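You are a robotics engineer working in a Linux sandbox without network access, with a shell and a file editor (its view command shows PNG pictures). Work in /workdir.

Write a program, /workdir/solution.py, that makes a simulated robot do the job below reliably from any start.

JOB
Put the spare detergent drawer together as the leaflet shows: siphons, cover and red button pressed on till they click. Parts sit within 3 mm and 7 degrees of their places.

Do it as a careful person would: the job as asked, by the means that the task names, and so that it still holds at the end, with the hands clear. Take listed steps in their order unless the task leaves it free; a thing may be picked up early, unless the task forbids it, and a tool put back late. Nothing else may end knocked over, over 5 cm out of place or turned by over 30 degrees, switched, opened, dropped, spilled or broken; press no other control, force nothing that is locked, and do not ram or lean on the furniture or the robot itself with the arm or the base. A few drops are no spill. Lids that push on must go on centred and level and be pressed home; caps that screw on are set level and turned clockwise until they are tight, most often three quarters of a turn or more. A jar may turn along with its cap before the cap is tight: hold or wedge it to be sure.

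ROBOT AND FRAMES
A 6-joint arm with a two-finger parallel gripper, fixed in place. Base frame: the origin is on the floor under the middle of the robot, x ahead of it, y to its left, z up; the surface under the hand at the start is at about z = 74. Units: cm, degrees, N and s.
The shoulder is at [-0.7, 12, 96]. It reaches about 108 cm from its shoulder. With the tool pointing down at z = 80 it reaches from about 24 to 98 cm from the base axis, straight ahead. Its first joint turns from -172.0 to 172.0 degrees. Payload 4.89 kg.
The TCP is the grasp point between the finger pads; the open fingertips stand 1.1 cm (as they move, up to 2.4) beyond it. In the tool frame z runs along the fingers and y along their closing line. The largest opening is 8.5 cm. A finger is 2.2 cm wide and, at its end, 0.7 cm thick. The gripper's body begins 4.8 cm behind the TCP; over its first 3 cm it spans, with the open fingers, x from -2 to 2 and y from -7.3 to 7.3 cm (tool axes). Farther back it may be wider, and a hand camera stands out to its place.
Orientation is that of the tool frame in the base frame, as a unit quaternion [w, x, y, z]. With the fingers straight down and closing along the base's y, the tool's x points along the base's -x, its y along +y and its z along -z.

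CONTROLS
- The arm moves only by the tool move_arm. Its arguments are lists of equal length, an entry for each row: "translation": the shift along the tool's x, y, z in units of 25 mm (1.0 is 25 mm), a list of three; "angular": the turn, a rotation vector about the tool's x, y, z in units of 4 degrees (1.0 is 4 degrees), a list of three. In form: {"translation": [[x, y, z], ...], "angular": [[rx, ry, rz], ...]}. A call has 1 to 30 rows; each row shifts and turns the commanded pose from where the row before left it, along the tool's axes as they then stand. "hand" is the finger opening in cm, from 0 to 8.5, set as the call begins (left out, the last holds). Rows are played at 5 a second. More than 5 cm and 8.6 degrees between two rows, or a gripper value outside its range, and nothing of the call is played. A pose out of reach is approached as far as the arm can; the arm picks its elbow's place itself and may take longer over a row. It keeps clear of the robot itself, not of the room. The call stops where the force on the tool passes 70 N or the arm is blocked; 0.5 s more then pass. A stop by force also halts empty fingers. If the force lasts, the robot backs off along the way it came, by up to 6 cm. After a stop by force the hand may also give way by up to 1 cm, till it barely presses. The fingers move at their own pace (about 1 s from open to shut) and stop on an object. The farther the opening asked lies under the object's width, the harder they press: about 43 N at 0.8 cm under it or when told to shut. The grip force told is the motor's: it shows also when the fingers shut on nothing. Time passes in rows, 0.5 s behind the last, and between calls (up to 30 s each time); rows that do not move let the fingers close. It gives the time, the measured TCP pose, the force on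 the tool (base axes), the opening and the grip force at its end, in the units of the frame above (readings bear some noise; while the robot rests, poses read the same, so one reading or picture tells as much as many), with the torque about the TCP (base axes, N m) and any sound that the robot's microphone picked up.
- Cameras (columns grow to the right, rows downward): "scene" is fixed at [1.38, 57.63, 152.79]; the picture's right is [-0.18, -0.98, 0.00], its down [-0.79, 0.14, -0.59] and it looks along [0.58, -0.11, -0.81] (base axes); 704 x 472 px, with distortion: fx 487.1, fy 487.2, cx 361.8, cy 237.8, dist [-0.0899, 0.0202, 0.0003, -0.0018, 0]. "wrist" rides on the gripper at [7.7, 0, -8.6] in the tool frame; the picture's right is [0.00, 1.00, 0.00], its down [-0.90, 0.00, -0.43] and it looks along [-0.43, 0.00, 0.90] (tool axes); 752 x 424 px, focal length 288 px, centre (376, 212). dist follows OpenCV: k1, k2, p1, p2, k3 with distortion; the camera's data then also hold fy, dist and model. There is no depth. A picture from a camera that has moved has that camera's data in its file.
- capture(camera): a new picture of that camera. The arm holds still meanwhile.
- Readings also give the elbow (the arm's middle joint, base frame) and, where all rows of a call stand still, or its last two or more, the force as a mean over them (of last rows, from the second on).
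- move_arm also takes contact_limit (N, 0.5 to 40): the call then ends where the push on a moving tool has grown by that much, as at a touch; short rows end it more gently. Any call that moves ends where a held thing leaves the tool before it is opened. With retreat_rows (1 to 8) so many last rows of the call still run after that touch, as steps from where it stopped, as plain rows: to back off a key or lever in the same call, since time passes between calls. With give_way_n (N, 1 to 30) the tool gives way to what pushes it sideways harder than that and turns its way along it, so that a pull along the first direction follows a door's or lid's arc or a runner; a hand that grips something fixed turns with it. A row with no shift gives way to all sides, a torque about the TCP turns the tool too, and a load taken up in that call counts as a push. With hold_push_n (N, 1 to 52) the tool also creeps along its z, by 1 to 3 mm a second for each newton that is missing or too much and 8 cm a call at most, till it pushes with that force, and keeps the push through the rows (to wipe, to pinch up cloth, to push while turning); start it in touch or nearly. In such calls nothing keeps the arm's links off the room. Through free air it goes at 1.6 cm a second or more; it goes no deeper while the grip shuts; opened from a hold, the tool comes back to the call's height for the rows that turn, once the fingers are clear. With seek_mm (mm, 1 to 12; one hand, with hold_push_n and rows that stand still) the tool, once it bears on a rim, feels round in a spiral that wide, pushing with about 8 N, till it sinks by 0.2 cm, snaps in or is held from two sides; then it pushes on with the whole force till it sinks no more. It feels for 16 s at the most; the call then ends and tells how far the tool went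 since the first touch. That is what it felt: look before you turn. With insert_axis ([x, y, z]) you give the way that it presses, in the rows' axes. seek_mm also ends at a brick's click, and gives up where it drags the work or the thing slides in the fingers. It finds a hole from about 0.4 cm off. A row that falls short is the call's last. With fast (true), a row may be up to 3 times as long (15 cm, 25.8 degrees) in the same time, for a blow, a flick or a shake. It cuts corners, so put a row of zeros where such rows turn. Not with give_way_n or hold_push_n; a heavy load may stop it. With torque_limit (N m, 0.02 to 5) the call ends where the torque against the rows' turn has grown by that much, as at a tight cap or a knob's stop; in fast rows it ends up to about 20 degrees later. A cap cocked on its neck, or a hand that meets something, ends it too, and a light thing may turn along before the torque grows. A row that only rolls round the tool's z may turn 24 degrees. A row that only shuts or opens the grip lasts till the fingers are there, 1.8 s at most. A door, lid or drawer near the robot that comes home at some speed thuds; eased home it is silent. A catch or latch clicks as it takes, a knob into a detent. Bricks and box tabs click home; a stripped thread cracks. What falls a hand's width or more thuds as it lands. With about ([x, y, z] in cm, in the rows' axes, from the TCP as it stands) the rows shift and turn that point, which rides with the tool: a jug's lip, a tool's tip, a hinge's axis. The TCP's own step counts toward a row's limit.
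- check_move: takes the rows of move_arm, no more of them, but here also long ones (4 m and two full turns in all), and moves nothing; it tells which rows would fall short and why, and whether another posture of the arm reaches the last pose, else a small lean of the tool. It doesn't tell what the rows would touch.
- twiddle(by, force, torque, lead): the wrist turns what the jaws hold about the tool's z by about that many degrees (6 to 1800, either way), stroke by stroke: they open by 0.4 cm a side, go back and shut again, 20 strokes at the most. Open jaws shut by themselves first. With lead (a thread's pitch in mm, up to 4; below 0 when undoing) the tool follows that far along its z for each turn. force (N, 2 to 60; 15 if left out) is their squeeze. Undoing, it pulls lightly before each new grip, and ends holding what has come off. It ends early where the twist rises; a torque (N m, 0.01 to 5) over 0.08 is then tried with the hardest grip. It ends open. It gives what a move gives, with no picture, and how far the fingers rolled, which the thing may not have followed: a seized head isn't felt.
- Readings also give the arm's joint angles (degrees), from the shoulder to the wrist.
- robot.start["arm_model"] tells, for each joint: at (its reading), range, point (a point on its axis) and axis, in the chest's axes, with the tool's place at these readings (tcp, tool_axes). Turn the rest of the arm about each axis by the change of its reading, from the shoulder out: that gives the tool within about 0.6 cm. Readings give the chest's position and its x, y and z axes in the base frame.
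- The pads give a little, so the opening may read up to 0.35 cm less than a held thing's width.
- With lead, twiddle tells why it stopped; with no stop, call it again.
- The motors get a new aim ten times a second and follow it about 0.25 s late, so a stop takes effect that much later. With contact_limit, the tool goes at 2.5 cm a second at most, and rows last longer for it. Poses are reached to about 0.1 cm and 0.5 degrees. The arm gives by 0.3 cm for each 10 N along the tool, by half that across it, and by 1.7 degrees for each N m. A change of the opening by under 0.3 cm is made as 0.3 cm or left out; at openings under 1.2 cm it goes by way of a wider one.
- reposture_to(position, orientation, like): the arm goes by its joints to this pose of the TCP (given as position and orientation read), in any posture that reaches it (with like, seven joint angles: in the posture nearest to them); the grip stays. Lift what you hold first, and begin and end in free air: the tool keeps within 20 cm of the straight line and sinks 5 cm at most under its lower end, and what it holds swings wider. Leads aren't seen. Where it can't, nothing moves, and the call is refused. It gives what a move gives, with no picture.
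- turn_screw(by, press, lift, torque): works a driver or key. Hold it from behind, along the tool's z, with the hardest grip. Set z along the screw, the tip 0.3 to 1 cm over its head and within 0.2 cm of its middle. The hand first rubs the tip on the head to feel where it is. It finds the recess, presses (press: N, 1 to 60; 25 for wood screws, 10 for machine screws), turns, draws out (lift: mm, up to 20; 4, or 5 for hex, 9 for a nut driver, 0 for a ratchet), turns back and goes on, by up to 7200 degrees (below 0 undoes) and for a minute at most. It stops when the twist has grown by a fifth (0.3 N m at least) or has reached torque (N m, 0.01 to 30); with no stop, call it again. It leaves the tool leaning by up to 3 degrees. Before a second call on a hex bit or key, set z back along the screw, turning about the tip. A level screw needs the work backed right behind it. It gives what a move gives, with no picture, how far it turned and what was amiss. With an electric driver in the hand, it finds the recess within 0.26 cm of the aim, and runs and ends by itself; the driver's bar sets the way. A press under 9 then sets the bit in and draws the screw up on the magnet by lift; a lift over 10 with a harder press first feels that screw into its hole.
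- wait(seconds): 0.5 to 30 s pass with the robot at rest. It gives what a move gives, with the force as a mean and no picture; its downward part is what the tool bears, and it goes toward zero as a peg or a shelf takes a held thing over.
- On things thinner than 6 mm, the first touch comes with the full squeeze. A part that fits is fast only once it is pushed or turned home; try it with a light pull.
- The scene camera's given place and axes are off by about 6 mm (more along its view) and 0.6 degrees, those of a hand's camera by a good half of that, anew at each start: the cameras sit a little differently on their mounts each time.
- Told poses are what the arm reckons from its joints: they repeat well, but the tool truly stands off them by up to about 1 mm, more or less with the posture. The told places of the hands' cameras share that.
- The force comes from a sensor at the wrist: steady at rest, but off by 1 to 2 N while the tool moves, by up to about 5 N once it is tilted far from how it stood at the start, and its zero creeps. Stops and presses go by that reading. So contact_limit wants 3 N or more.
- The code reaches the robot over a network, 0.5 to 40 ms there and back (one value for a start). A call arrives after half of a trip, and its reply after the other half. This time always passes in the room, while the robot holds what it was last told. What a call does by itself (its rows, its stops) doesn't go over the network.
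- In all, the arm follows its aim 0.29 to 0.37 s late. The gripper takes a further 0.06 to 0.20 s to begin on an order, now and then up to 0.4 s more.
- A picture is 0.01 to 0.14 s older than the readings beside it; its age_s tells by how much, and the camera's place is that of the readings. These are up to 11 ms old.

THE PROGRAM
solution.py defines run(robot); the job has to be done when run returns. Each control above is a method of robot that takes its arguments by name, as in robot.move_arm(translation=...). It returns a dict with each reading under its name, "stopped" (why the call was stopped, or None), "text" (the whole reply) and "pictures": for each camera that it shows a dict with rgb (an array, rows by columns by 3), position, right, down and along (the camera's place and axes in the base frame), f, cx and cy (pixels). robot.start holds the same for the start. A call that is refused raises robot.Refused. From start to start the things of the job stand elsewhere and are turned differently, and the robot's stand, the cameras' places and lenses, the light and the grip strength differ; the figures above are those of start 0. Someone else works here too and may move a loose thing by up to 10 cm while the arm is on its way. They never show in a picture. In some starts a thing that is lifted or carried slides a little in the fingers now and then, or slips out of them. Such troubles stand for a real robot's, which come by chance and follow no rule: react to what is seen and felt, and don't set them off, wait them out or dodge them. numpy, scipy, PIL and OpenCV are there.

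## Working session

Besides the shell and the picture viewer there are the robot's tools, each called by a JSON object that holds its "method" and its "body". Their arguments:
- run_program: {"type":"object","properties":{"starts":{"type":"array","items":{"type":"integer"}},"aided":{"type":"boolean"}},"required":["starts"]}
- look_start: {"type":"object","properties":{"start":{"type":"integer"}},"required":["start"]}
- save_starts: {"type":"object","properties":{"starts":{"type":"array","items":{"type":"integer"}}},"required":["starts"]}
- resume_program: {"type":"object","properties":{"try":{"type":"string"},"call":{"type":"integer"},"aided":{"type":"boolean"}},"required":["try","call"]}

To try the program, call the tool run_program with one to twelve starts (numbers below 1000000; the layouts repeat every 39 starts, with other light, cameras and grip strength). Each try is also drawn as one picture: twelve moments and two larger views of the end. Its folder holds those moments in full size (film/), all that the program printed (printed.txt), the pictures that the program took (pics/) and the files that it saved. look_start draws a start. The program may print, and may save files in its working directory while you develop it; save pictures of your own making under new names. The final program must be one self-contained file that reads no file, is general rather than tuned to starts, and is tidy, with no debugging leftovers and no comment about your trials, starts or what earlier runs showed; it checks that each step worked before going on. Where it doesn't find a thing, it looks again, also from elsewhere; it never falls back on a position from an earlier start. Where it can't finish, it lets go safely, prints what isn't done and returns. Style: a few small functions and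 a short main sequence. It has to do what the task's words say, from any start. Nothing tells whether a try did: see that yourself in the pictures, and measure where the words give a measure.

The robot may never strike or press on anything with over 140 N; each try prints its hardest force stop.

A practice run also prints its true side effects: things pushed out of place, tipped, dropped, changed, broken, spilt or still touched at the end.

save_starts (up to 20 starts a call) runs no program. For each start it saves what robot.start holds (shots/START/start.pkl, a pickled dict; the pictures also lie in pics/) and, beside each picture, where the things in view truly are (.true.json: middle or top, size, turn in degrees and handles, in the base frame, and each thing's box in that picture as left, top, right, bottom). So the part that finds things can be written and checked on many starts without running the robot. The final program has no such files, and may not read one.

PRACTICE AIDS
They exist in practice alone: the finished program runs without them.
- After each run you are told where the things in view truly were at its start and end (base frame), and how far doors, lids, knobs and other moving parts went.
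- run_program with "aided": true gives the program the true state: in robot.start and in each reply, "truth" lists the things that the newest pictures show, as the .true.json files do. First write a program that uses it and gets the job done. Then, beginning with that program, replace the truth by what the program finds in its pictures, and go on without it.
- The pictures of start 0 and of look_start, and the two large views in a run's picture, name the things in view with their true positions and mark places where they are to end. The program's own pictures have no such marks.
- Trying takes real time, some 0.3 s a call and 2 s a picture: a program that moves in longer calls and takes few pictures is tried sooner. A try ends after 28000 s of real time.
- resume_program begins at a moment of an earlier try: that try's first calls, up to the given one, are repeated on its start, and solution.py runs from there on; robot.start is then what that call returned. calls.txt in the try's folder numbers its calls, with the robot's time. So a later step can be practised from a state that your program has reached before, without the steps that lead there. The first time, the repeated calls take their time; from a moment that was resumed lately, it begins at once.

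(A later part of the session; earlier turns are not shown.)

```bash
cd /workdir && cat src/22_fit.py src/24_parts.py
```

```text
# ---------------------------------------------------------------- fitting models to edges

class Body:
    """A shape with its looks: the tone within its outline, and its typical edge contrast."""

    def __init__(self, shape, filling=None, contrast=0.05, bright_top=False):
        self.shape, self.filling, self.contrast, self.bright_top = shape, filling, contrast, bright_top


class Trace:
    """The strength of a picture's edges across each visible edge of a posed body."""

    def __init__(self, view, body, pose, reach, screens=()):
        local = inv(view.pose) @ pose
        points, along, outward, outline, numbers = body.shape.edges(inv(local)[:3, 3])
        seen = apply(local, points)
        pixels = view.pixels(seen)
        tangent = view.pixels(apply(local, points + 0.01 * along)) - pixels
        keep = view.inside(pixels) & (seen[:, 2] > 3)
        keep &= np.linalg.norm(tangent, axis=1) * seen[:, 2] > 0.0025 * view.f
        for shape, where in list(screens) + ([(view.fingers, view.tool)] if view.fingers else []):
            eye = apply(inv(where), view.pose[:3, 3])
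            keep &= ~shape.hides(apply(inv(where) @ pose, points), eye, 0.05 * (shape is view.fingers))
        points, outward, outline, numbers, seen, pixels, tangent = (
            a[keep] for a in (points, outward, outline, numbers, seen, pixels, unit(tangent)))
        normal = tangent[:, ::-1] * (-1, 1)

        def side_of(direction):
            moved = view.pixels(apply(local, points + 0.01 * direction)) - pixels
            return np.where((moved * normal).sum(1) < 0, -1, 1)[:, None]

        normal = normal * side_of(outward)
        pull = view.f / seen[:, 2:] * np.c_[normal, -(normal * seen[:, :2]).sum(1) / seen[:, 2]]
        own = pull @ local[:3, :3]
        self.by_body, self.by_camera = np.c_[own, np.cross(points, own)], -np.c_[pull, np.cross(seen, pull)]
        self.reach, self.pixels, self.outline, self.contrast = reach, pixels, outline, body.contrast
        offsets = np.arange(-np.ceil(reach) - 1.5, np.ceil(reach) + 1.6, 0.5)
        self.offsets = offsets[1:-1]
        self.strength = np.zeros((len(points), len(self.offsets)))
        if not len(points):
            return
        across = pixels[:, None] + offsets[:, None] * normal[:, None]
        profile = sum(sample(view.rgb, across + k * tangent[:, None]) for k in (-1.3, 0, 1.3)) / 3
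        slope = profile[:, 2:] - profile[:, :-2]
        self.strength = np.linalg.norm(slope, axis=2)
        if body.filling:
            inner = [sample(view.tone(body.filling), across[:, 1:-1] - k * normal[:, None]) for k in (1.5, 2.5)]
            self.strength *= 0.15 + 0.85 * np.maximum(*inner)
        if body.bright_top:
            a, b = body.shape.face_a[numbers], body.shape.face_b[numbers]
            top = np.maximum(a[:, 2], b[:, 2]) > 0.7
            falling = -side_of(a + b - Z) * slope.sum(2) / np.sqrt(3)
            self.strength[top] = np.maximum(falling[top], 0)

    def saturated(self, strength):
        return strength ** 2 / (strength ** 2 + self.contrast ** 2)

    def nearest(self):
        """The offset of the likeliest edge at each sample, in pixels, and its weight."""
        s, rows = self.strength, np.arange(len(self.strength))
        peaks = (s[:, 1:-1] >= s[:, :-2]) & (s[:, 1:-1] > s[:, 2:])
        merit = peaks * np.sqrt(s[:, 1:-1]) * np.exp(-0.5 * (self.offsets[1:-1] / (0.6 * self.reach)) ** 2)
        best = merit.argmax(1) + 1
        before, peak, after = s[rows, best - 1], s[rows, best], s[rows, best + 1]
        offset = self.offsets[best] + np.clip(0.25 * (before - after) / np.minimum(before - 2 * peak + after, -1e-9),
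                                              -0.25, 0.25)
        weight = (merit.max(1) > 0) * self.saturated(peak) * np.where(self.outline, 1, 0.6)
        return offset, weight / (1 + (offset / (0.3 * self.reach)) ** 2)


def sweep(traces, sigma, rng):
    """The twist, within about sigma, that lays the model's edges on the most picture edges."""
    jacobian = np.vstack([t.by_body for t in traces])
    merit = np.vstack([t.saturated(t.strength) for t in traces]).astype(np.float32)
    if len(merit) < 8:
        return np.zeros(6)
    some = rng.permutation(len(merit))[:350]
    jacobian, merit, offsets = jacobian[some], merit[some], traces[0].offsets
    rows, centres = np.arange(len(merit)), np.zeros((1, 6))
    for width, blur in ((1, 3.5), (0.4, 2.5), (0.15, 1.5)):
        smooth = cv2.GaussianBlur(merit, (0, 1), blur)
        twists = centres[rng.integers(len(centres), size=900)] + width * sigma * rng.standard_normal((900, 6))
        twists[:len(centres)] = centres
        columns = np.clip(np.round(2 * (twists @ jacobian.T - offsets[0])).astype(int), 0, len(offsets) - 1)
        score = smooth[rows, columns].mean(1) - 0.002 * ((twists / sigma) ** 2).sum(1)
        centres = twists[np.argsort(-score)[:12]]
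    return centres[0]


def fit(body, guess, views, sigma, screens=(), search=0, reaches=(4, 3, 2, 1.5, 1.5)):
    """Refine a pose on the pictures. sigma is how far the guess may be off, as a twist about
    the body's middle; search is how many pixels to look round first.
    Returns the pose and the share of the visible edges that the pictures confirm."""
    to_middle, rng = frame(pos=body.shape.middle), np.random.default_rng(0)
    lever = np.eye(6)
    lever[:3, 3:] = np.cross(np.eye(3), body.shape.middle)
    sigma = np.asarray(sigma, float)
    root = sigma if sigma.ndim == 2 else np.diag(sigma)
    pose, traces = guess, []

    def trace_all(reach):
        found = [Trace(view, body, pose, reach, screens) for view in views]
        for trace in found:
            trace.by_body = trace.by_body @ lever @ root
        return found

    if search:
        pose = pose @ to_middle @ from_twist(root @ sweep(trace_all(search), np.ones(6), rng)) @ inv(to_middle)
    for reach in reaches:
        traces = trace_all(reach)
        jacobian = np.vstack([t.by_body for t in traces])
        if len(jacobian) < 8:
            return pose, 0.0
        offset, weight = map(np.concatenate, zip(*(t.nearest() for t in traces)))
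        weight = weight / max(1, weight.sum() / 400) / 0.8 ** 2
        strayed = np.linalg.solve(root, to_twist(inv(guess @ to_middle) @ pose @ to_middle))
        step = np.linalg.solve(jacobian.T @ (jacobian * weight[:, None]) + np.eye(6),
                               jacobian.T @ (weight * offset) - strayed)
        pose = pose @ to_middle @ from_twist(root @ step) @ inv(to_middle)
    return pose, support(traces)


def support(traces):
    hits = [np.where(t.outline, 1, 0.5) * np.array([t.saturated(t.strength[:, np.abs(t.offsets) < 0.6].max(1))
                                                    * (np.abs(t.nearest()[0]) < 1), np.ones(len(t.outline))])
            for t in traces if len(t.outline)]
    found, total = np.hstack(hits).sum(1) if hits else (0, 0)
    return found / (total + 4)


def level(pose, shift_cm, lift_cm, yaw, lean):
    """A matrix for fit()'s sigma whose entries are given in level axes instead of the body's."""
    axes = pose[:3, :3].T
    return np.kron(np.eye(2), axes) * spread((shift_cm, shift_cm, lift_cm), (lean, lean, yaw))


TUB_BODY = Body(TUB, bright_top=True)


def rough_tub(views):
    """Where the dark work board lies among the pale table, as a pose of the tub, or None."""
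    centre = views[0].on_plane(views[0].centre, TABLE_Z + BOARD_THICKNESS)
    points = grid(frame(pos=centre), 100, 100, 1.0)
    plan = sum(v.plan(v.tone("mat") - v.tone("pale"), points) for v in views).astype(np.float32)
    mats = sum(v.plan(v.tone("mat"), points) for v in views).astype(np.float32)
    best = (0, None)
    for yaw in range(0, 180, 2):
        x, y, _ = np.abs(np.moveaxis(grid(turn(Z, -yaw), 40, 40, 1.0), -1, 0))
        board = ((x < 31) & (y < 13.5) & (x > 7)).astype(np.float32)
        border = ((x < 35) & (y < 17.5) & ((x > 31) | (y > 13.5))).astype(np.float32)
        score = cv2.matchTemplate(plan, board - 1.5 * border, cv2.TM_CCORR)
        score *= cv2.matchTemplate(mats, board, cv2.TM_CCORR) > 0.25 * board.sum()
        _, value, _, (col, row) = cv2.minMaxLoc(score)
        if value > best[0]:
            best = (value, frame(pos=points[row + 40, col + 40]) @ turn(Z, yaw))
    return best[1]


def find_tub(views):
    """The tub's pose from an overview, or None. The board's two ways round are both tried."""
    board = rough_tub(views)
    if board is None:
        return None
    tries = []
    for yaw in (0, 180):
        guess = board @ turn(Z, yaw) @ shift(y=1.25)
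        tries.append(fit(TUB_BODY, guess, views, level(guess, 0.8, 0.5, 1.5, 0.3), search=14))
    pose, share = max(tries, key=lambda t: t[1])
    return pose if share > 0.25 else None


def calibrate(views, tub, fault):
    """The tub's pose and the hand camera's true place on its mount, from several views."""
    placed = []
    for view in views:
        view.pose = view.told @ fault
        pose, share = fit(TUB_BODY, tub, [view], spread(0.5, 0.7), search=14)
        placed.append(inv(view.pose) @ pose if share > 0.3 else None)
    pairs = [(view.told, seen) for view, seen in zip(views, placed) if seen is not None]
    to_rim = shift(z=RIM)

    def misfit(x):
        where, camera = tub @ from_twist(x[:6]), from_twist(x[6:])
        errors = [to_twist(inv(where @ to_rim) @ told @ camera @ seen @ to_rim) / spread(0.03, (0.2, 0.2, 0.06))
                  for told, seen in pairs]
        return np.r_[np.ravel(errors), x[6:] / spread(0.35, 0.4), (where[:2, 2] / np.radians(0.05))]

    answer = least_squares(misfit, np.r_[np.zeros(6), to_twist(fault)], loss="soft_l1", f_scale=2)
    return tub @ from_twist(answer.x[:6]), from_twist(answer.x[6:]), len(pairs)
# ---------------------------------------------------------------- the parts

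UPRIGHT, INVERTED = np.eye(4), turn(X, 180)
ON_FACE, ON_BACK = turn(X, 90), turn(X, -90)
ON_ENDS = [turn(Y, 90), turn(Y, -90)]


# A place to hold a part: its middle, the closing line, the width, how far the fingertips may
# pass the middle (best first), and a cost for using it.
Grip = namedtuple("Grip", "middle axis width depths cost")


class Part(Body):
    """A part of the drawer.

    seat is its place in the tub, entry the height over the seat at which it starts to go in,
    period the turn about its upright axis after which it is the same, and rests the ways it may lie.
    marks rates a pose by the print and holes in the pictures; presses are points to push it home at."""

    def __init__(self, name, shape, tone, seat, entry, period, rests, grips, presses=(), marks=None, solid=None):
        self.tone, self.tops_only = tone, shape is PANEL
        super().__init__(shape, None if self.tops_only else tone, 0.03 if self.tops_only else 0.05)
        self.name, self.seat, self.entry, self.period, self.rests = name, seat, entry, period, rests
        self.grips, self.presses, self.solid = grips, presses, solid or shape
        self.marks = marks or (lambda pose, views: 0.0)
        self.radius = np.linalg.norm(shape.high - shape.middle)
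        self.twins = [turn(Z, yaw) for yaw in range(0, 360, period)]

    def rest_of(self, pose):
        """The way of lying that is nearest to a pose."""
        return max((rest @ twin for rest in self.rests for twin in self.twins), key=lambda r: r[2, :3] @ pose[2, :3])

    def attitudes(self):
        for rest in self.rests:
            for yaw in np.arange(0, self.period if abs(rest[2, 2]) > 0.9 else 360, 15):
                yield turn(Z, yaw) @ rest


def face_shades(pose, views, face, half):
    """The brightness over a patch of a part's face, from each view that sees the patch squarely enough."""
    points = grid(pose @ face, *half, min(half) / 8)
    for view in views:
        facing = unit(view.pose[:3, 3] - (pose @ face)[:3, 3]) @ (pose @ face)[:3, 2]
        shade = view.plan(view.rgb.max(2), points)
        if facing > 0.25 and shade.min() > 0:
            yield shade / shade.mean(), facing


def hole_marks(pose, views, top, half):
    """Positive where the underside shows a dark hole, negative where the top shows one."""
    score = 0.0
    for face, sign in ((INVERTED, 1), (shift(z=top), -1)):
        for shade, facing in face_shades(pose, views, face, (half, half)):
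            score += sign * facing * np.clip(1 - shade[5:-5, 5:-5].mean() - 0.06, -0.06, 0.15)
    return 2 * score


def button_marks(pose, views):
    ribs = sum(np.std(np.diff(shade.mean(1))) - np.std(np.diff(shade.mean(0)))
               for shade, _ in face_shades(pose, views, shift(z=BUTTON.high[2]), (0.65, 0.65)))
    return hole_marks(pose, views, BUTTON.high[2], 0.85) + np.clip(10 * ribs, -0.1, 0.1)


def panel_marks(pose, views):
    """Positive where the black band lies along the top of the panel's front."""
    score = 0.0
    for face, sign in ((shift(0, -1.5, 3.3) @ ON_FACE, 1), (shift(0, 0, 3.3) @ ON_FACE @ turn(Y, 180), 0)):
        for shade, facing in face_shades(pose, views, face, (6.5, 2.5)):
            band = np.clip(shade[:5].mean() - shade[-5:].mean(), -0.6, 0.6)
            score += facing * (band - 0.2 if sign else 0.2 - abs(band))
    return np.clip(score, -0.2, 0.2)


def siphon(colour):
    grips = [Grip((0, 0, z), turn(Z, yaw)[:3, 0], width, (0.9, 0.65, 0.45), cost)
             for yaw in range(0, 180, 15) for z, width, cost in ((3.1, 2.02, 0), (1.0, 1.62, 2))]
    grips.append(Grip((0, 0, 1.94), Z, 3.88, (0.6, 0.3, 0.0), 1))
    return Part(f"{colour} siphon", SIPHON, colour, shift(*PIPES[f"{colour} siphon"], 0.3), 2.8, 15,
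                [UPRIGHT, turn(X, 86), INVERTED], grips, [(0, 0, 3.88)])


def slide(name, shape, tone, x, y):
    grips = [Grip((0, 0, 5.3), Y, 1.22, (0.7, 0.45), 0), Grip((0, 0, 5.3), X, 3.2, (0.7, 0.45, 0.3), 1)]
    return Part(name, shape, tone, shift(x, y, 0.25), RIM - 0.25, 180, [UPRIGHT, ON_FACE], grips)


GREEN_SIPHON, BLUE_SIPHON = siphon("green"), siphon("blue")
GREY_GRILLE = slide("grey grille", GRILLE, "plastic", 3.045, 6.122)
TEAL_GATE = slide("teal gate", GATE, "teal", -3.435, 4.012)
BLUE_COVER = Part("siphon cover", COVER, "pale blue", shift(3.04, -2.255, RIM - 0.78), 0.78, 180, [UPRIGHT],
                  [Grip((0, 0, 1.9), Y, 1.2, (0.65, 0.45), 0), Grip((0, 0, 1.9), X, 4.38, (0.65, 0.45), 1)],
                  [(0, 0, 2.48)])
RED_BUTTON = Part("red button", BUTTON, "red", shift(-3.407, 9.835, 3.0), 1.4, 180, [UPRIGHT, ON_FACE, ON_ENDS[0], INVERTED],
                  [Grip((0, 0, 1.6), axis, 2.0, (0.8, 0.6, 0.4, 0.0), 0) for axis in (X, Y)]
                  + [Grip((0, 0, 1.2), Z, 2.4, (0.6, 0.3, 0.0), 1)],
                  [(0, 0, 2.4)], button_marks)
FRONT_PANEL = Part("front panel", PANEL, "plastic", shift(0, -8.635, 0.05), RIM - 1.45, 360,
                   [UPRIGHT, ON_FACE, ON_BACK, INVERTED],
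                   [Grip((x, -0.75, 5.8), Y, 1.5, (0.7, 0.5), abs(x) / 4) for x in (0.5, -3, 3)]
                   + [Grip((x, 0.55, 3.1), X, 1.1, (0.45, 0.3, 0.2), 0.5) for x in (-7.25, 7.25)]
                   + [Grip((x, -1.2, 2.0), X, 3.8, (0.45, 0.3, 0.2), 0.5) for x in (-5.9, 5.9)]
                   + [Grip((x, -0.75, 3.3), Z, 6.6, (0.55, 0.4), abs(x) / 4) for x in (0, -3, 3)],
                   marks=panel_marks, solid=POCKETED_PANEL)
GEL_INSERT = Part("yellow insert", INSERT, "yellow", shift(-3.435, -5.85, 0.25), RIM - 0.25, 180,
                  [UPRIGHT, ON_FACE, ON_ENDS[0]],
                  [Grip((0, 0, 5.1), X, 5.6, (0.9, 0.5), 0), Grip((0, 0, 5.1), Y, 4.6, (0.9, 0.5), 0)])
PARTS = [GREEN_SIPHON, BLUE_SIPHON, GREY_GRILLE, BLUE_COVER, TEAL_GATE, RED_BUTTON, FRONT_PANEL, GEL_INSERT]
```

```bash
cd /workdir && cat src/26_find.py src/30_arm.py
```

```text
# ---------------------------------------------------------------- finding parts

class Bench:
    """Where the tub and the parts are believed to be."""

    def __init__(self, tub):
        self.tub, self.poses = tub, {}

    def solids(self, but=None):
        return [(TUB, self.tub), (RACKS, self.tub)] + [
            (part.shape, pose) for part, pose in self.poses.items() if part is not but]

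    @property
    def safe_height(self):
        """The height that clears whatever may stand on the board."""
        return self.tub[2, 3] + PANEL.high[2] + 1.2

    def ground(self, points, margin=0.0):
        """The height of the board, taken wider by a margin, or else of the table under points."""
        local = apply(inv(self.tub), points)[..., :2]
        on_board = ((local > BOARD.low[:2] - margin) & (local < BOARD.high[:2] + margin)).all(-1)
        return self.tub[2, 3] - BOARD_THICKNESS * ~on_board

    def set_down(self, shape, attitude, place):
        """The pose in an attitude that has its middle over a place and stands on the ground there."""
        pose = frame(attitude[:3, :3], place - attitude[:3, :3] @ shape.middle)
        return shift(z=self.ground(place) - apply(pose, shape.corners)[:, 2].min()) @ pose

    def telling(self, view, part):
        """The pixels in which the part's tone can stand for nothing else."""
        mask = view.clear.copy()
        if part.tone in ("plastic", "green", "blue"):
            alike = [(TUB, self.tub)] if part.tone == "plastic" else [(PIPE_MARKS, self.tub)]
            alike += [(p.shape, pose) for p, pose in self.poses.items() if p is not part and part.tone == "plastic"]
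            for shape, pose in alike:
                mask &= 1 - cv2.dilate(view.silhouette(shape, pose), np.ones((7, 7), np.uint8))
        return mask.astype(np.float32)

    def sightings(self, part, views):
        """Places in front of the leaflet at which the pictures show the part's tone, best first."""
        points = grid(self.tub @ shift(0, -12, 0.5), 50, 30, 0.5)
        masks = [self.telling(view, part) for view in views]
        seen = sum(view.plan(mask, points) for view, mask in zip(views, masks))
        found = sum(view.plan(view.tone(part.tone) * mask, points) for view, mask in zip(views, masks))
        score = cv2.GaussianBlur((found / (seen + 0.3)).astype(np.float32), (0, 0), 0.8 * part.radius)
        places, least = [], max(0.06, 0.3 * score.max())
        while len(places) < 3 and score.max() > least:
            places.append(points[np.unravel_index(score.argmax(), score.shape)])
            score[np.linalg.norm(points - places[-1], axis=2) < part.radius + 2] = 0
        return places

    def headroom(self, shape, pose):
        """How far a posed shape floats over the ground; below zero it is sunk into it."""
        points = apply(pose, shape.skin)
        return np.min(points[:, 2] - self.ground(points, -0.25))

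    def sights(self, part, views, place):
        sights = [Sight(view, view.tone(part.tone), self.telling(view, part), place, 1.3 * part.radius + 2,
                        self.solids(but=part)) for view in views]
        return [sight for sight in sights if sight.area * sight.step ** 2 > 0.1 * part.radius ** 2]

    def rate(self, part, guess, sights):
        """Fit the part from a guess. Returns its pose and how well that is borne out, from 0 to about 1."""
        views = [sight.view for sight in sights]
        pose, share = fit(part, guess, views, level(guess, 0.25, 0.25, 4, 3), self.solids(but=part), search=8)
        room = self.headroom(part.shape, pose)
        return pose, np.sqrt(share * overlap(part, pose, sights)) - 0.15 * np.clip(abs(room - 0.05) - 0.15, 0, 0.6)

    def locate(self, part, views, place, hints=()):
        """The part's best pose near a place, and its merit. hints are poses worth a try."""
        sights = self.sights(part, views, place)
        if not sights:
            return None, 0.0
        guesses = [align(part, self.set_down(part.shape, attitude, place), sights, self)
                   for attitude in part.attitudes()]
        distinct = []
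        for guess in sorted(guesses, key=lambda pose: -overlap(part, pose, sights))[:30]:
            if len(distinct) < len(part.rests) * 2 and all(apart(guess, other)[1] > 40 for other in distinct):
                distinct.append(guess)
        tried = [self.rate(part, polish(part, guess, sights), sights) for guess in distinct]
        tried += [self.rate(part, hint, sights) for hint in hints]
        views = [sight.view for sight in sights]
        return max(tried, key=lambda t: t[1] + part.marks(t[0], views) - 0.04 * (t[0][2, 2] < -0.7))

    def doubted(self, part, views):
        """Whether the pictures show the part elsewhere than believed, or show its place empty."""
        pose = self.poses[part]
        place = apply(pose, part.shape.middle)
        if any(np.linalg.norm((other - place)[:2]) > part.radius + 2 for other in self.sightings(part, views)[:1]):
            return True
        sights = self.sights(part, views, place)
        return bool(sights) and overlap(part, pose, sights) < 0.45

    def levelled(self, part, pose, views):
        """The pose made exact where the part plainly lies flat; a round part is rolled to its plain attitude."""
        about = shift(*part.shape.middle)
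        if part.shape is SIPHON:
            pose = pose @ turn(Z, np.degrees(np.arctan2(*(pose[2, :2] if 30 < tilt(pose) < 150 else (0, 1)))) * -1)
        up = part.rest_of(pose)[2, :3]
        lean = np.cross(up, pose[2, :3])
        if np.linalg.norm(lean) * part.radius < 0.12:
            pose = pose @ about @ from_twist(np.r_[0, 0, 0, lean]) @ inv(about)
            pose = fit(part, pose, views, level(pose, 0.2, 0.2, 2, 0.02), self.solids(but=part), reaches=(2, 1.5))[0]
        return pose

    def search(self, part, views):
        """The part's best pose anywhere in the pictures, and how well they bear it out."""
        found = [self.locate(part, views, place) for place in self.sightings(part, views)]
        return max(found, key=lambda f: f[1], default=(None, 0.0))


class Sight:
    """A small picture of one tone round a place, as a camera aimed at that place would take it."""

    def __init__(self, view, tone, mask, place, radius, screens):
        self.view, self.eye, self.step = view, view.pose[:3, 3], radius / 40
        along = unit(place - self.eye)
        right = unit(np.cross(view.pose[:3, 1], along))
        self.axes, self.range = np.c_[right, np.cross(along, right), along], np.linalg.norm(place - self.eye)
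        points = grid(frame(self.axes, place), radius, radius, self.step)
        self.open = view.plan(mask, points) > 0.99
        self.tone = (view.plan(tone, points) * self.open).astype(np.float32)
        self.area = self.tone.sum()
        for shape, pose in screens:
            blank = self.open & (self.tone < 0.3)
            if self.area and blank.any() and shape.near(apply(inv(pose), place), radius + 8):
                nearer = points[blank] - 0.25 * radius * unit(points[blank] - self.eye)
                self.open[blank] = ~shape.hides(apply(inv(pose), nearer), apply(inv(pose), self.eye))

    def draw(self, shape, pose, tops_only=False):
        mask = np.zeros(self.open.shape, np.uint8)
        for hull in shape.hulls:
            points = apply(pose, hull)
            if tops_only:
                up = np.abs(pose[2, :3]).argmax()
                points = points[(hull[:, up] - hull[:, up].mean()) * pose[2, up] > 0]
            local = (points - self.eye) @ self.axes
            pixels = 8 * (40 + local[:, :2] / local[:, 2:] * self.range / self.step)
            cv2.fillConvexPoly(mask, cv2.convexHull(np.round(pixels).astype(np.int32)), 1, shift=3)
        return mask * self.open


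def centroid(mask):
    moments = cv2.moments(mask.astype(np.float32))
    return np.array([moments["m10"], moments["m01"]]) / moments["m00"] if moments["m00"] > 1 else np.full(2, 40.0)


def align(part, pose, sights, bench, rounds=3):
    """Shift a pose, near the ground, until its silhouettes are centred on the tone in all sights."""
    rows = np.vstack([sight.axes[:, :2].T for sight in sights] + [0.3 * Z])
    for _ in range(rounds):
        offsets = [s.step * (centroid(s.tone) - centroid(s.draw(part.shape, pose, part.tops_only))) for s in sights]
        drop = bench.set_down(part.shape, pose, apply(pose, part.shape.middle))[2, 3] - pose[2, 3]
        pose = shift(*np.linalg.lstsq(rows, np.r_[np.ravel(offsets), 0.3 * drop], rcond=None)[0]) @ pose
    return pose


def polish(part, pose, sights):
    """Turn and shift a pose in small steps for as long as the overlap grows."""
    best = overlap(part, pose, sights)
    for size in (1, 1, 0.5, 0.25):
        across = max(pose[:3, :3].T, key=lambda axis: abs(axis @ pose[:3, 0]) - abs(axis[2]))
        steps = [turn(axis, 7 * size) for axis in (Z, across, np.cross(Z, across))]
        for step in steps + [shift(*(0.4 * size * axis)) for axis in (X, Y, Z)]:
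            for move in (step, inv(step)):
                about = shift(*apply(pose, part.shape.middle))
                moved = about @ move @ inv(about) @ pose
                score = overlap(part, moved, sights)
                if score > best + 0.004:
                    pose, best = moved, score
    return pose


def overlap(part, pose, sights):
    """How well a posed part's silhouettes and its tone cover each other, from 0 to 1."""
    both = either = 0.0
    for sight in sights:
        whole = sight.draw(part.shape, pose)
        toned = sight.draw(part.shape, pose, True) if part.tops_only else whole
        both += (toned * sight.tone).sum()
        either += toned.sum() + sight.area - (whole * sight.tone).sum() + 1
    return both / either
# ---------------------------------------------------------------- arm

class Chain:
    """Forward and inverse kinematics from the arm model that the robot tells."""

    def __init__(self, start):
        model, chest = start["arm_model"], np.array(start["chest position"])
        self.rest, self.limits = np.array(model["at"], float), np.array(model["range"], float)
        self.points, self.axes = np.array(model["point"]) + chest, unit(model["axis"])
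        self.crosses = [np.cross(np.eye(3), axis) for axis in self.axes]
        self.tool = frame(tool_pose(start)[:3, :3], np.array(model["tcp"]) + chest)

    def forward(self, joints):
        """The tool's pose, and a point and the axis of each joint."""
        rot, pos, points, axes = np.eye(3), np.zeros(3), [], []
        for point, axis, k, angle in zip(self.points, self.axes, self.crosses, np.radians(joints - self.rest)):
            points.append(rot @ point + pos)
            axes.append(rot @ axis)
            rot = rot @ (np.eye(3) + np.sin(angle) * k + (1 - np.cos(angle)) * k @ k)
            pos = points[-1] - rot @ point
        return frame(rot, pos) @ self.tool, np.array(points), np.array(axes)

    def seed(self, pose):
        """The start's posture, swung towards the pose and with the wrist rolled to match it."""
        joints = self.rest.copy()
        goal, home = pose[:2, 3] - self.points[0, :2], self.tool[:2, 3] - self.points[0, :2]
        joints[0] += np.degrees(np.arctan2(home[0] * goal[1] - home[1] * goal[0], home @ goal))
        rest = inv(self.forward(joints)[0]) @ pose
        joints[6] += np.degrees(np.arctan2(rest[1, 0] - rest[0, 1], rest[0, 0] + rest[1, 1]))
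        return joints

    def solve(self, pose):
        """Joint angles for a pose, or None if it is out of reach or too near a limit."""
        joints = self.seed(pose)
        for _ in range(25):
            tool, points, axes = self.forward(joints)
            error = np.r_[pose[:3, 3] - tool[:3, 3], 30 * rotvec(pose @ inv(tool))]
            if np.abs(error).max() < 1e-3:
                joints[6] = (joints[6] + 180) % 360 - 180
                room = np.minimum(joints - self.limits[:, 0], self.limits[:, 1] - joints)
                return joints if (room >= (5, 5, -1, 12, 5, 5, 6)).all() and 20 < joints[5] < 160 else None
            jacobian = np.c_[np.cross(axes, tool[:3, 3] - points), 30 * axes].T
            step = np.linalg.solve(jacobian.T @ jacobian + 0.05 * np.eye(7), jacobian.T @ error)
            joints = joints + np.degrees(step) * min(1, 0.5 / max(np.abs(step).max(), 1e-9))
        return None


def tool_pose(reading):
    w, x, y, z = reading["orientation"]
    return frame(Rotation.from_quat([x, y, z, w]).as_matrix(), reading["position"])


def line(start, goal, step=3.0, swing=7.0):
    """Poses along the straight way to a goal, at most a step and a swing apart."""
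    length, angle = apart(start, goal)
    count = max(1, int(np.ceil(max(length / step, angle / swing))))
    twist = to_twist(inv(start) @ goal)
    return [start @ from_twist(twist * k / count) for k in range(1, count + 1)]


def rows_along(start, poses):
    steps = np.array([to_twist(inv(a) @ b) for a, b in zip([start] + poses, poses)])
    return (steps[:, :3] / 2.5).tolist(), (np.degrees(steps[:, 3:]) / 4).tolist()


class Trouble(Exception):
    """A step went wrong in a way that calls for a fresh look and another try."""


class Arm:
    """The robot's controls, in poses."""

    def __init__(self, robot):
        self.robot, self.reading, self.chain = robot, robot.start, Chain(robot.start)
        first = View(robot.start["pictures"]["wrist"])
        self.mount, self.fault, self.gain = inv(self.pose) @ first.told, np.eye(4), None
        self.clicked = False

    @property
    def pose(self):
        return tool_pose(self.reading)

    @property
    def gap(self):
        return self.reading["finger_gap"]

    def play(self, poses, **options):
        """Run through poses. Returns why the arm stopped early, or None."""
        shifts, turns = rows_along(self.pose, poses)
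        for k in range(0, len(shifts), 30):
            self.reading = self.robot.move_arm(translation=shifts[k:k + 30], angular=turns[k:k + 30], **options)
            self.clicked |= "click" in self.reading["text"].lower()
            if self.reading["stopped"]:
                break
        return self.reading["stopped"]

    def move(self, poses, **options):
        """Run through poses and come to rest, where nothing should be in the way."""
        reason = self.play(poses + poses[-1:], **options)
        if reason:
            raise Trouble(reason)

    def slide(self, way, step=2.0, **options):
        """Shift the hand without turning it. Returns why it stopped early, or None."""
        return self.play(line(self.pose, shift(*way) @ self.pose, step), **options)

    def align(self, goal):
        """Go to a pose close by. The arm ignores very small steps, so the way leads over a detour."""
        start = self.pose
        if apart(start, goal)[1] > 0.3:
            self.move([shift(z=0.3) @ goal @ turn(Z, 1.5), shift(z=0.3) @ goal @ turn(Z, 1.5), goal])
        else:
            goal = frame(start[:3, :3], goal[:3, 3])
            self.move([shift(z=0.3) @ goal, shift(z=0.3) @ goal, goal])

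    def swing(self, start, goal):
        """Poses along a straight line, with the hand turning the way that its joints allow."""
        joints, target = np.array(self.reading["joint angles"]), self.chain.solve(goal)
        if target is None:
            raise Trouble("a pose is out of reach")
        count = int(max(apart(start, goal)[0] / 3, np.abs(target - joints).sum() / 12, 1)) + 1
        error = rotvec(inv(self.chain.forward(joints)[0]) @ start)
        return [frame((self.chain.forward(joints + s * (target - joints))[0]
                       @ from_twist(np.r_[0, 0, 0, (1 - s) * error]))[:3, :3],
                      start[:3, 3] + s * (goal[:3, 3] - start[:3, 3])) for s in np.linspace(0, 1, count + 1)[1:]]

    def set_gap(self, gap):
        self.play([self.pose], hand=float(np.clip(gap, 0, WIDE_OPEN)))

    def look(self):
        view = View(self.robot.capture(camera="wrist")["pictures"]["wrist"], self.gain)
        return view.ride(self.mount, self.fault, self.gap)

    def viewpoint(self, target, heading, lean, distance):
        """The tool pose that aims the hand's camera at a point, leaning from the vertical."""
        camera = frame(pos=target) @ turn(Z, heading) @ turn(Y, -lean) @ DOWN @ turn(Z, 90) @ shift(z=-distance)
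        return camera @ inv(self.mount)
```

```bash
cd /workdir && cat src/40_plan.py src/50_work.py src/60_skills.py src/90_main.py
```

```text
# ---------------------------------------------------------------- planning

# How to take a part (the tool's pose in the part's frame, the width held, the opening to come with)
# and where to put it.
Plan = namedtuple("Plan", "grasp width opening target")
ROOMY = 1.0
STEEPEST = 62


def room(cloud, solids):
    """The least distance between points with radii and posed shapes, up to ROOMY."""
    least = ROOMY
    for shape, pose in solids:
        local = apply(inv(pose), cloud[:, :3])
        near = shape.near(local, cloud[:, 3:] + least)
        if near.any():
            least = min(least, (shape.distance(local[near]) - cloud[near, 3]).min())
    return least


def placed(cloud, pose):
    return np.c_[apply(pose, cloud[:, :3]), cloud[:, 3]]


class Planner:
    """Chooses grasps, places and viewpoints that the arm reaches without touching anything."""

    def __init__(self, arm, bench):
        self.arm, self.bench, self.solved = arm, bench, {}

    def joints(self, tool):
        """The joint angles for a pose if it is in reach with the wrist well over the table."""
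        key = tuple(np.round(np.r_[tool[:3, 3], 20 * tool[:3, :3].ravel()]))
        if key not in self.solved:
            joints = self.arm.chain.solve(tool)
            fine = joints is not None and self.arm.chain.forward(joints)[1][3:6, 2].min() > TABLE_Z + 13
            self.solved[key] = joints if fine else None
        return self.solved[key]

    def crowding(self, tool, gaps, but=None):
        """A cost for how near the hand comes to things, the ground and the leaflet; infinite if it touches."""
        cloud = placed(np.vstack([hand_cloud(round(gap, 1)) for gap in gaps]), tool)
        height = (cloud[:, 2] - cloud[:, 3] - self.bench.ground(cloud[:, :3], 0.15)).min()
        free = room(cloud, self.bench.solids(but)) if height > 0.1 else 0
        leaflet = room(cloud, [(LEAFLET, self.bench.tub @ LEAFLET_PLACE)]) if free > 0.08 else -9
        return np.inf if leaflet < -3 else 0.3 / free - 0.3 + 0.02 / height + 0.6 * (ROOMY - leaflet)

    def grasps(self, part, pose):
        """Ways to hold a part that lies at a pose, as (cost, grasp, width), cheapest first."""
        found = []
        for grip, sign, angle in itertools.product(part.grips, (1, -1), range(0, 360, 15)):
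            closing = sign * np.asarray(grip.axis)
            slope = abs(pose[2, :3] @ closing)
            first = -Z if abs(closing[2]) < 0.5 else Y
            hand = frame(np.c_[np.cross(closing, first), closing, first], grip.middle) @ turn(Y, angle)
            lean = 180 - tilt(pose @ hand)
            if slope > 0.35 or lean > STEEPEST:
                continue
            for (rank, depth), side in itertools.product(enumerate(grip.depths), (0, -0.55, 0.55)):
                cost = grip.cost + 0.35 * rank + (lean / 40) ** 2 + 4 * slope + 0.2 * bool(angle % 90)
                cost += bool(side) * (0.1 if lean > 20 else 0.8)
                found.append((cost, hand @ shift(side, 0, depth - fingertip(grip.width)), grip.width))
        return sorted(found, key=lambda f: f[0])

    def openings(self, part, pose, grasp, width):
        """The best opening to come with for a grasp, and its cost."""
        best = (np.inf, None)
        for spare, cost in ((1.4, 0), (0.7, 0.5)):
            gap = min(width + spare, WIDE_OPEN)
            if best[0] > cost and all(room(placed(hand_cloud(round(g, 1)), grasp), [(part.solid, UPRIGHT)]) > least
                                      for g, least in ((gap, 0.1), (width, -0.1))):
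                best = min(best, (cost + self.crowding(pose @ grasp, (width, gap), part), gap), key=lambda b: b[0])
        return best

    def transfer(self, part, targets, steepest=STEEPEST):
        """The best plan to bring a part to one of the targets, or None."""
        pose, best, plan = self.bench.poses[part], 12.0, None
        for cost, grasp, width in self.grasps(part, pose):
            if cost >= best:
                break
            near = [target for target in targets if 180 - tilt(target @ grasp) <= steepest]
            start = self.joints(pose @ grasp) if near else None
            if start is None or self.joints(shift(z=9) @ pose @ grasp) is None:
                continue
            taking, opening = self.openings(part, pose, grasp, width)
            for target in near:
                total = cost + taking + ((180 - tilt(target @ grasp)) / 40) ** 2
                end = self.joints(target @ grasp) if total < best else None
                total += np.inf if end is None else np.abs(end - start).sum() / 600 + (end[6] / 170) ** 4
                if total < best:
                    total += self.crowding(target @ grasp, (width, width + 0.7), part)
                if total < best:
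                    best, plan = total, Plan(grasp, width, opening, target)
        return plan

    def to_seat(self, part, steepest):
        seat = self.bench.tub @ part.seat @ shift(z=0.2 * part.entry)
        return self.transfer(part, [seat @ twin for twin in part.twins], steepest)

    def free_spot(self, part):
        """The roomiest place on the table in front of the board."""
        spots = grid(self.bench.tub @ shift(0, -23, 0), 24, 2, 2).reshape(-1, 3)
        free = np.min([shape.distance(apply(inv(pose), spots)) for shape, pose in self.bench.solids(part)], axis=0)
        off_reach = np.abs(np.linalg.norm(spots[:, :2] - self.arm.chain.points[0, :2], axis=1) - 58)
        return spots[np.argmax(np.minimum(free, part.radius + 14) - 0.25 * off_reach)]

    def to_free_spot(self, part, attitude):
        spot = self.free_spot(part)
        return self.transfer(part, [self.bench.set_down(part.shape, turn(Z, yaw) @ attitude, spot)
                                    for yaw in range(0, 360, 30)])

    def viewpoints(self, place, distance, count, leans=(28, 42), points=None, but=None):
        """Poses from which to look at a place from well apart, with the points hidden as little as may be."""
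        points = place[None] if points is None else points
        now, options, chosen = np.array(self.arm.reading["joint angles"]), [], []
        for heading, (rank, lean) in itertools.product(range(0, 360, 20), enumerate(leans)):
            tool = self.arm.viewpoint(place, heading, lean, distance)
            joints = self.joints(tool)
            if joints is None or apply(tool, hand_cloud(WIDE_OPEN)[:, :3])[:, 2].min() < self.bench.safe_height:
                continue
            eye = (tool @ self.arm.mount)[:3, 3]
            hidden = np.any([shape.hides(apply(inv(pose), points), apply(inv(pose), eye))
                             for shape, pose in self.bench.solids(but)], axis=0)
            cost = 4 * hidden.mean() + 0.5 * rank + np.abs(joints - now).sum() / 500 + (joints[6] / 150) ** 2
            options.append((cost + 2 * self.crowding(tool, (WIDE_OPEN,)), unit(eye - place), tool))
        while options and len(chosen) < count:
            chosen.append(min(options, key=lambda o: o[0] + sum(
                4 * max(0, 0.65 - np.linalg.norm(o[1] - other[1])) / 0.65 for other in chosen)))
            options = [o for o in options if o is not chosen[-1] and np.isfinite(o[0])]
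        return [tool for cost, _, tool in chosen if np.isfinite(cost)]
# ---------------------------------------------------------------- looking and moving about

SURE = 0.58


class Worker:
    """The arm at the bench: it travels, looks, and keeps track of the part in the hand."""

    def __init__(self, arm, tub):
        self.arm, self.bench = arm, Bench(tub)
        self.planner = Planner(arm, self.bench)
        self.held, self.in_hand, self.done = None, None, set()

    def over(self, tool):
        """The pose straight above at which the hand and its load clear everything on the bench."""
        cloud = hand_cloud(round(self.arm.gap, 1))
        if self.held:
            load = apply(self.in_hand, self.held.shape.corners)
            cloud = np.vstack([cloud, np.c_[load, np.zeros(len(load))]])
        lowest = (apply(tool, cloud[:, :3])[:, 2] - cloud[:, 3]).min()
        tool = shift(z=max(0, self.bench.safe_height - lowest)) @ tool
        depth = -room(placed(cloud, tool), [(LEAFLET, self.bench.tub @ LEAFLET_PLACE)])
        return shift(z=2 * max(0, depth)) @ tool

    def rise(self):
        high = self.over(self.arm.pose)
        if high[2, 3] > self.arm.pose[2, 3] + 0.3:
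            self.arm.move(line(self.arm.pose, high, 1.5))

    def travel(self, goal, gap=None):
        """Go up, across and down to a pose; the fingers may take another opening on the way across."""
        self.rise()
        poses = [self.arm.pose]
        for pose in self.arm.swing(self.arm.pose, self.over(goal)):
            poses += line(poses[-1], self.over(pose), 4.0, 8.0)
        self.arm.move(poses[1:], **({} if gap is None else {"hand": float(gap)}))
        if self.arm.pose[2, 3] > goal[2, 3] + 0.3:
            self.arm.move(line(self.arm.pose, goal, 1.5), contact_limit=10)
        if apart(self.arm.pose, goal)[0] > 1:
            raise Trouble("the arm fell short")

    def tour(self, viewpoints):
        views = []
        for tool in viewpoints:
            self.travel(tool, WIDE_OPEN)
            views.append(self.arm.look())
        return views

    def learn_camera(self):
        """Look at the tub from several sides to fix both its pose and the hand camera's."""
        middle = apply(self.bench.tub, (0, 0, RIM))
        views = self.tour(self.planner.viewpoints(middle, 23, 3) + self.planner.viewpoints(middle, 27, 1, (55, 48))
                          + self.planner.viewpoints(middle, 21, 1, (3, 12, 20)))
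        for _ in range(2):
            self.bench.tub, self.arm.fault, count = calibrate(views, self.bench.tub, self.arm.fault)
        for view in views:
            view.pose = view.told @ self.arm.fault
        return views if count >= 3 else []

    def survey(self, views=(), places=((24, 0), (0, -18), (-24, -6))):
        """Look over the whole bench and note where the loose parts are."""
        stops = [self.planner.viewpoints(apply(self.bench.tub, (x, y, 0)), 36, 1, (15, 28, 42)) for x, y in places]
        self.review(list(views) + self.tour(sum(stops, [])))

    def review(self, views, but=None):
        """Bring the places of the loose parts up to date with what the pictures show."""
        for part in sorted(PARTS, key=lambda p: p.tone == "plastic"):
            if part in self.done or part is but:
                continue
            known = self.bench.poses.get(part)
            if known is None and part is GREY_GRILLE:
                pose, merit = self.bench.locate(part, views, apply(self.bench.tub, GRILLE_RACK))
            elif known is None or self.bench.doubted(part, views):
                pose, merit = self.bench.search(part, views)
            else:
                continue
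            if merit > 0.35:
                self.bench.poses[part] = pose

    def examine(self, part):
        """Find a loose part and measure its pose from close by."""
        for attempt in range(4):
            if part not in self.bench.poses:
                self.survey(places=((24, 0), (0, -18), (-24, -6)) + ((-22, 12), (22, -22), (22, 12), (0, 0))[:2 * attempt])
            if part in self.bench.poses and self.measure(part, 2 + bool(attempt)):
                return
        raise Trouble(f"the {part.name} is not to be seen")

    def measure(self, part, count):
        guess = self.bench.poses.pop(part)
        place, points = apply(guess, part.shape.middle), apply(guess, part.shape.skin[::7])
        count += part is FRONT_PANEL
        views = self.tour(self.planner.viewpoints(place, 20 + part.radius * 0.7, count, points=points))
        self.review(views, but=part)
        pose, merit = self.bench.locate(part, views, place, [guess])
        if merit < SURE:
            pose, merit = max((pose, merit), self.bench.search(part, views), key=lambda found: found[1])
        if merit > 0.35:
            self.bench.poses[part] = self.bench.levelled(part, pose, views)
        return merit > SURE - 0.08 * (count - 2) and np.linalg.norm(apply(pose, part.shape.middle) - place) < 5
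# ---------------------------------------------------------------- handling

def pick(worker, part, plan):
    """Take a part as planned, after a last look from just above it."""
    arm, bench = worker.arm, worker.bench
    pose = bench.poses[part]
    worker.travel(shift(z=3.5) @ pose @ plan.grasp, plan.opening)
    view = arm.look()
    seen, share = fit(part, pose, [view], level(pose, 0.2, 0.03, 2, 0.4), bench.solids(part), search=8)
    if share < 0.3 or apart(seen @ plan.grasp, pose @ plan.grasp)[0] > 0.8:
        raise Trouble(f"the {part.name} has moved")
    bench.poses[part], goal = seen, seen @ plan.grasp
    arm.align(shift(z=3.0) @ goal)
    if arm.slide(goal[:3, 3] - arm.pose[:3, 3], 0.5, contact_limit=7) and apart(arm.pose, goal)[0] > 0.2:
        raise Trouble(f"the fingers met something over the {part.name}")
    arm.set_gap(plan.width - 1.0)
    if not -0.45 < arm.gap - plan.width < 0.2:
        arm.set_gap(plan.opening)
        raise Trouble(f"the fingers missed the {part.name}")
    worker.held, worker.in_hand = part, inv(goal) @ bench.poses.pop(part)
    worker.width = plan.width
    worker.rise()


def sense_load(worker, view):
    """Measure how the held part sits in the fingers, in which it may have slid."""
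    arm, part = worker.arm, worker.held
    if arm.gap < worker.width - 0.6:
        raise Trouble(f"the {part.name} slipped out")
    guess = arm.pose @ worker.in_hand
    axes = np.kron(np.eye(2), worker.in_hand[:3, :3].T)
    lever = np.eye(6)
    lever[:3, 3:] = np.cross(np.eye(3), worker.in_hand[:3, :3] @ part.shape.middle + worker.in_hand[:3, 3]
                             - Z * (fingertip(worker.width) - 0.7))
    pose, share = fit(part, guess, [view], axes @ lever * spread((0.1, 0.06, 0.1), (0.7, 1.5, 0.7)), search=5)
    wide, more = fit(part, guess, [view], axes @ lever * spread((0.4, 0.06, 0.5), (0.7, 8, 0.7)), search=25)
    if more > share + 0.08:
        pose, share = wide, more
    if share < 0.25:
        raise Trouble(f"the {part.name} is not seen in the hand")
    worker.in_hand = inv(arm.pose) @ pose


def let_go(worker, way_out=Z):
    """Open the fingers a little and draw them off the part."""
    arm = worker.arm
    worker.bench.poses[worker.held] = arm.pose @ worker.in_hand
    arm.set_gap(worker.width + 0.7)
    worker.held = None
    arm.slide(2.5 * unit(way_out), 0.5)


def put_down(worker, plan, picked_at):
    """Stand the held part on the table."""
    arm = worker.arm
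    worker.travel(shift(z=1.5) @ plan.target @ inv(worker.in_hand))
    sense_load(worker, arm.look())
    arm.align(shift(z=0.8) @ plan.target @ inv(worker.in_hand))
    arm.slide(-1.3 * Z, 0.15, contact_limit=4)
    let_go(worker, (plan.target @ inv(picked_at))[:3, 2] + 0.5 * Z)


def aim(worker, twin):
    """Line the held part up over its seat, by pictures that show both. Returns the seat's pose."""
    arm, bench, part = worker.arm, worker.bench, worker.held
    for _ in range(4):
        view = arm.look()
        sense_load(worker, view)
        screens = [(part.shape, arm.pose @ worker.in_hand)] + bench.solids()[2:]
        tub, share = fit(TUB_BODY, bench.tub, [view], spread((0.1, 0.1, 0.08), (0.1, 0.1, 0.2)), screens, search=6)
        if share < 0.3:
            raise Trouble("the tub is not where it was")
        seat = tub @ part.seat @ twin
        goal = seat @ shift(z=part.entry + 0.6) @ inv(worker.in_hand)
        distance, angle = apart(arm.pose, goal)
        if angle > 0.3 or distance > 0.3:
            arm.align(goal)
        if angle < 1 and distance < 0.3:
            break
    return seat


def insert(worker, plan):
    """Lower the held part into its seat as far as it goes lightly, and let go of it."""
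    arm, part = worker.arm, worker.held
    twin = min(part.twins, key=lambda t: apart(worker.bench.tub @ part.seat @ t, plan.target)[1])
    worker.travel(worker.bench.tub @ part.seat @ twin @ shift(z=part.entry + 0.6) @ inv(worker.in_hand))
    for nudge in NUDGES:
        seat = aim(worker, twin)
        foot = (arm.pose @ worker.in_hand)[:3, 3]
        arm.slide(apply(seat, (*nudge, part.entry + 0.3)) - foot, 0.3)
        arm.slide(-(part.entry + 0.6) * seat[:3, 2], 0.3, contact_limit=8)
        height = (inv(seat) @ arm.pose @ worker.in_hand)[2, 3]
        if height < part.entry - 0.35:
            return let_go(worker)
        arm.slide(0.8 * Z, 0.4)
    raise Trouble(f"the {part.name} does not go in")


NUDGES = [(0, 0), (0, 0), (0.1, 0), (-0.1, 0), (0, 0.1), (0, -0.1)]


def press(worker, part):
    """Push a part home with the shut fingertips. Returns whether it clicked."""
    arm, bench = worker.arm, worker.bench
    for point in part.presses:
        top = apply(bench.poses[part], point)
        now = arm.pose
        tools = [frame(pos=top + fingertip(0) * Z) @ frame(bench.tub[:3, :3]) @ turn(Z, yaw) @ DOWN
                 for yaw in range(0, 360, 90)]
        tool = min((t for t in tools if worker.planner.joints(t) is not None), key=lambda t: apart(t, now)[1])
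        worker.travel(shift(z=1.0) @ tool, 0.0)
        arm.slide(-2.5 * Z, 0.3, contact_limit=5)
        arm.clicked = False
        for force in (20, 35, 50):
            arm.play([arm.pose] * 5, hold_push_n=force)
            if arm.clicked:
                break
        arm.slide(4 * Z, 1.0)
    return arm.clicked


def assemble(worker, part):
    bench, planner = worker.bench, worker.planner
    for _ in range(6):
        worker.examine(part)
        pose = bench.poses[part]
        plan = planner.to_seat(part, 5)
        seating = plan is not None
        plan = plan or planner.to_free_spot(part, UPRIGHT) or planner.to_free_spot(part, part.rest_of(pose))
        pick(worker, part, plan)
        if not seating:
            put_down(worker, plan, pose)
            continue
        insert(worker, plan)
        if part.presses:
            press(worker, part)
        worker.done.add(part)
        return True


def set_up(robot):
    arm = Arm(robot)
    pictures = robot.start["pictures"]
    board = rough_tub([View(pictures["scene"]), View(pictures["wrist"]).ride(arm.mount, arm.fault, arm.gap)])
    if board[:2, 1] @ board[:2, 3] < 0:
        board = board @ turn(Z, 180)
    worker = Worker(arm, board)
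    view, = worker.tour([arm.viewpoint(board[:3, 3], np.degrees(np.arctan2(board[1, 1], board[0, 1])), 12, 45)])
    arm.gain = view.gain
    worker.bench.tub = find_tub([view])
    views = worker.learn_camera()
    view.pose = view.told @ arm.fault
    worker.survey([view] + views)
    return worker
def run(robot):
    worker = set_up(robot)
    for part in PARTS:
        assemble(worker, part)
    worker.tour(worker.planner.viewpoints(apply(worker.bench.tub, (0, 0, RIM)), 20, 3))
```

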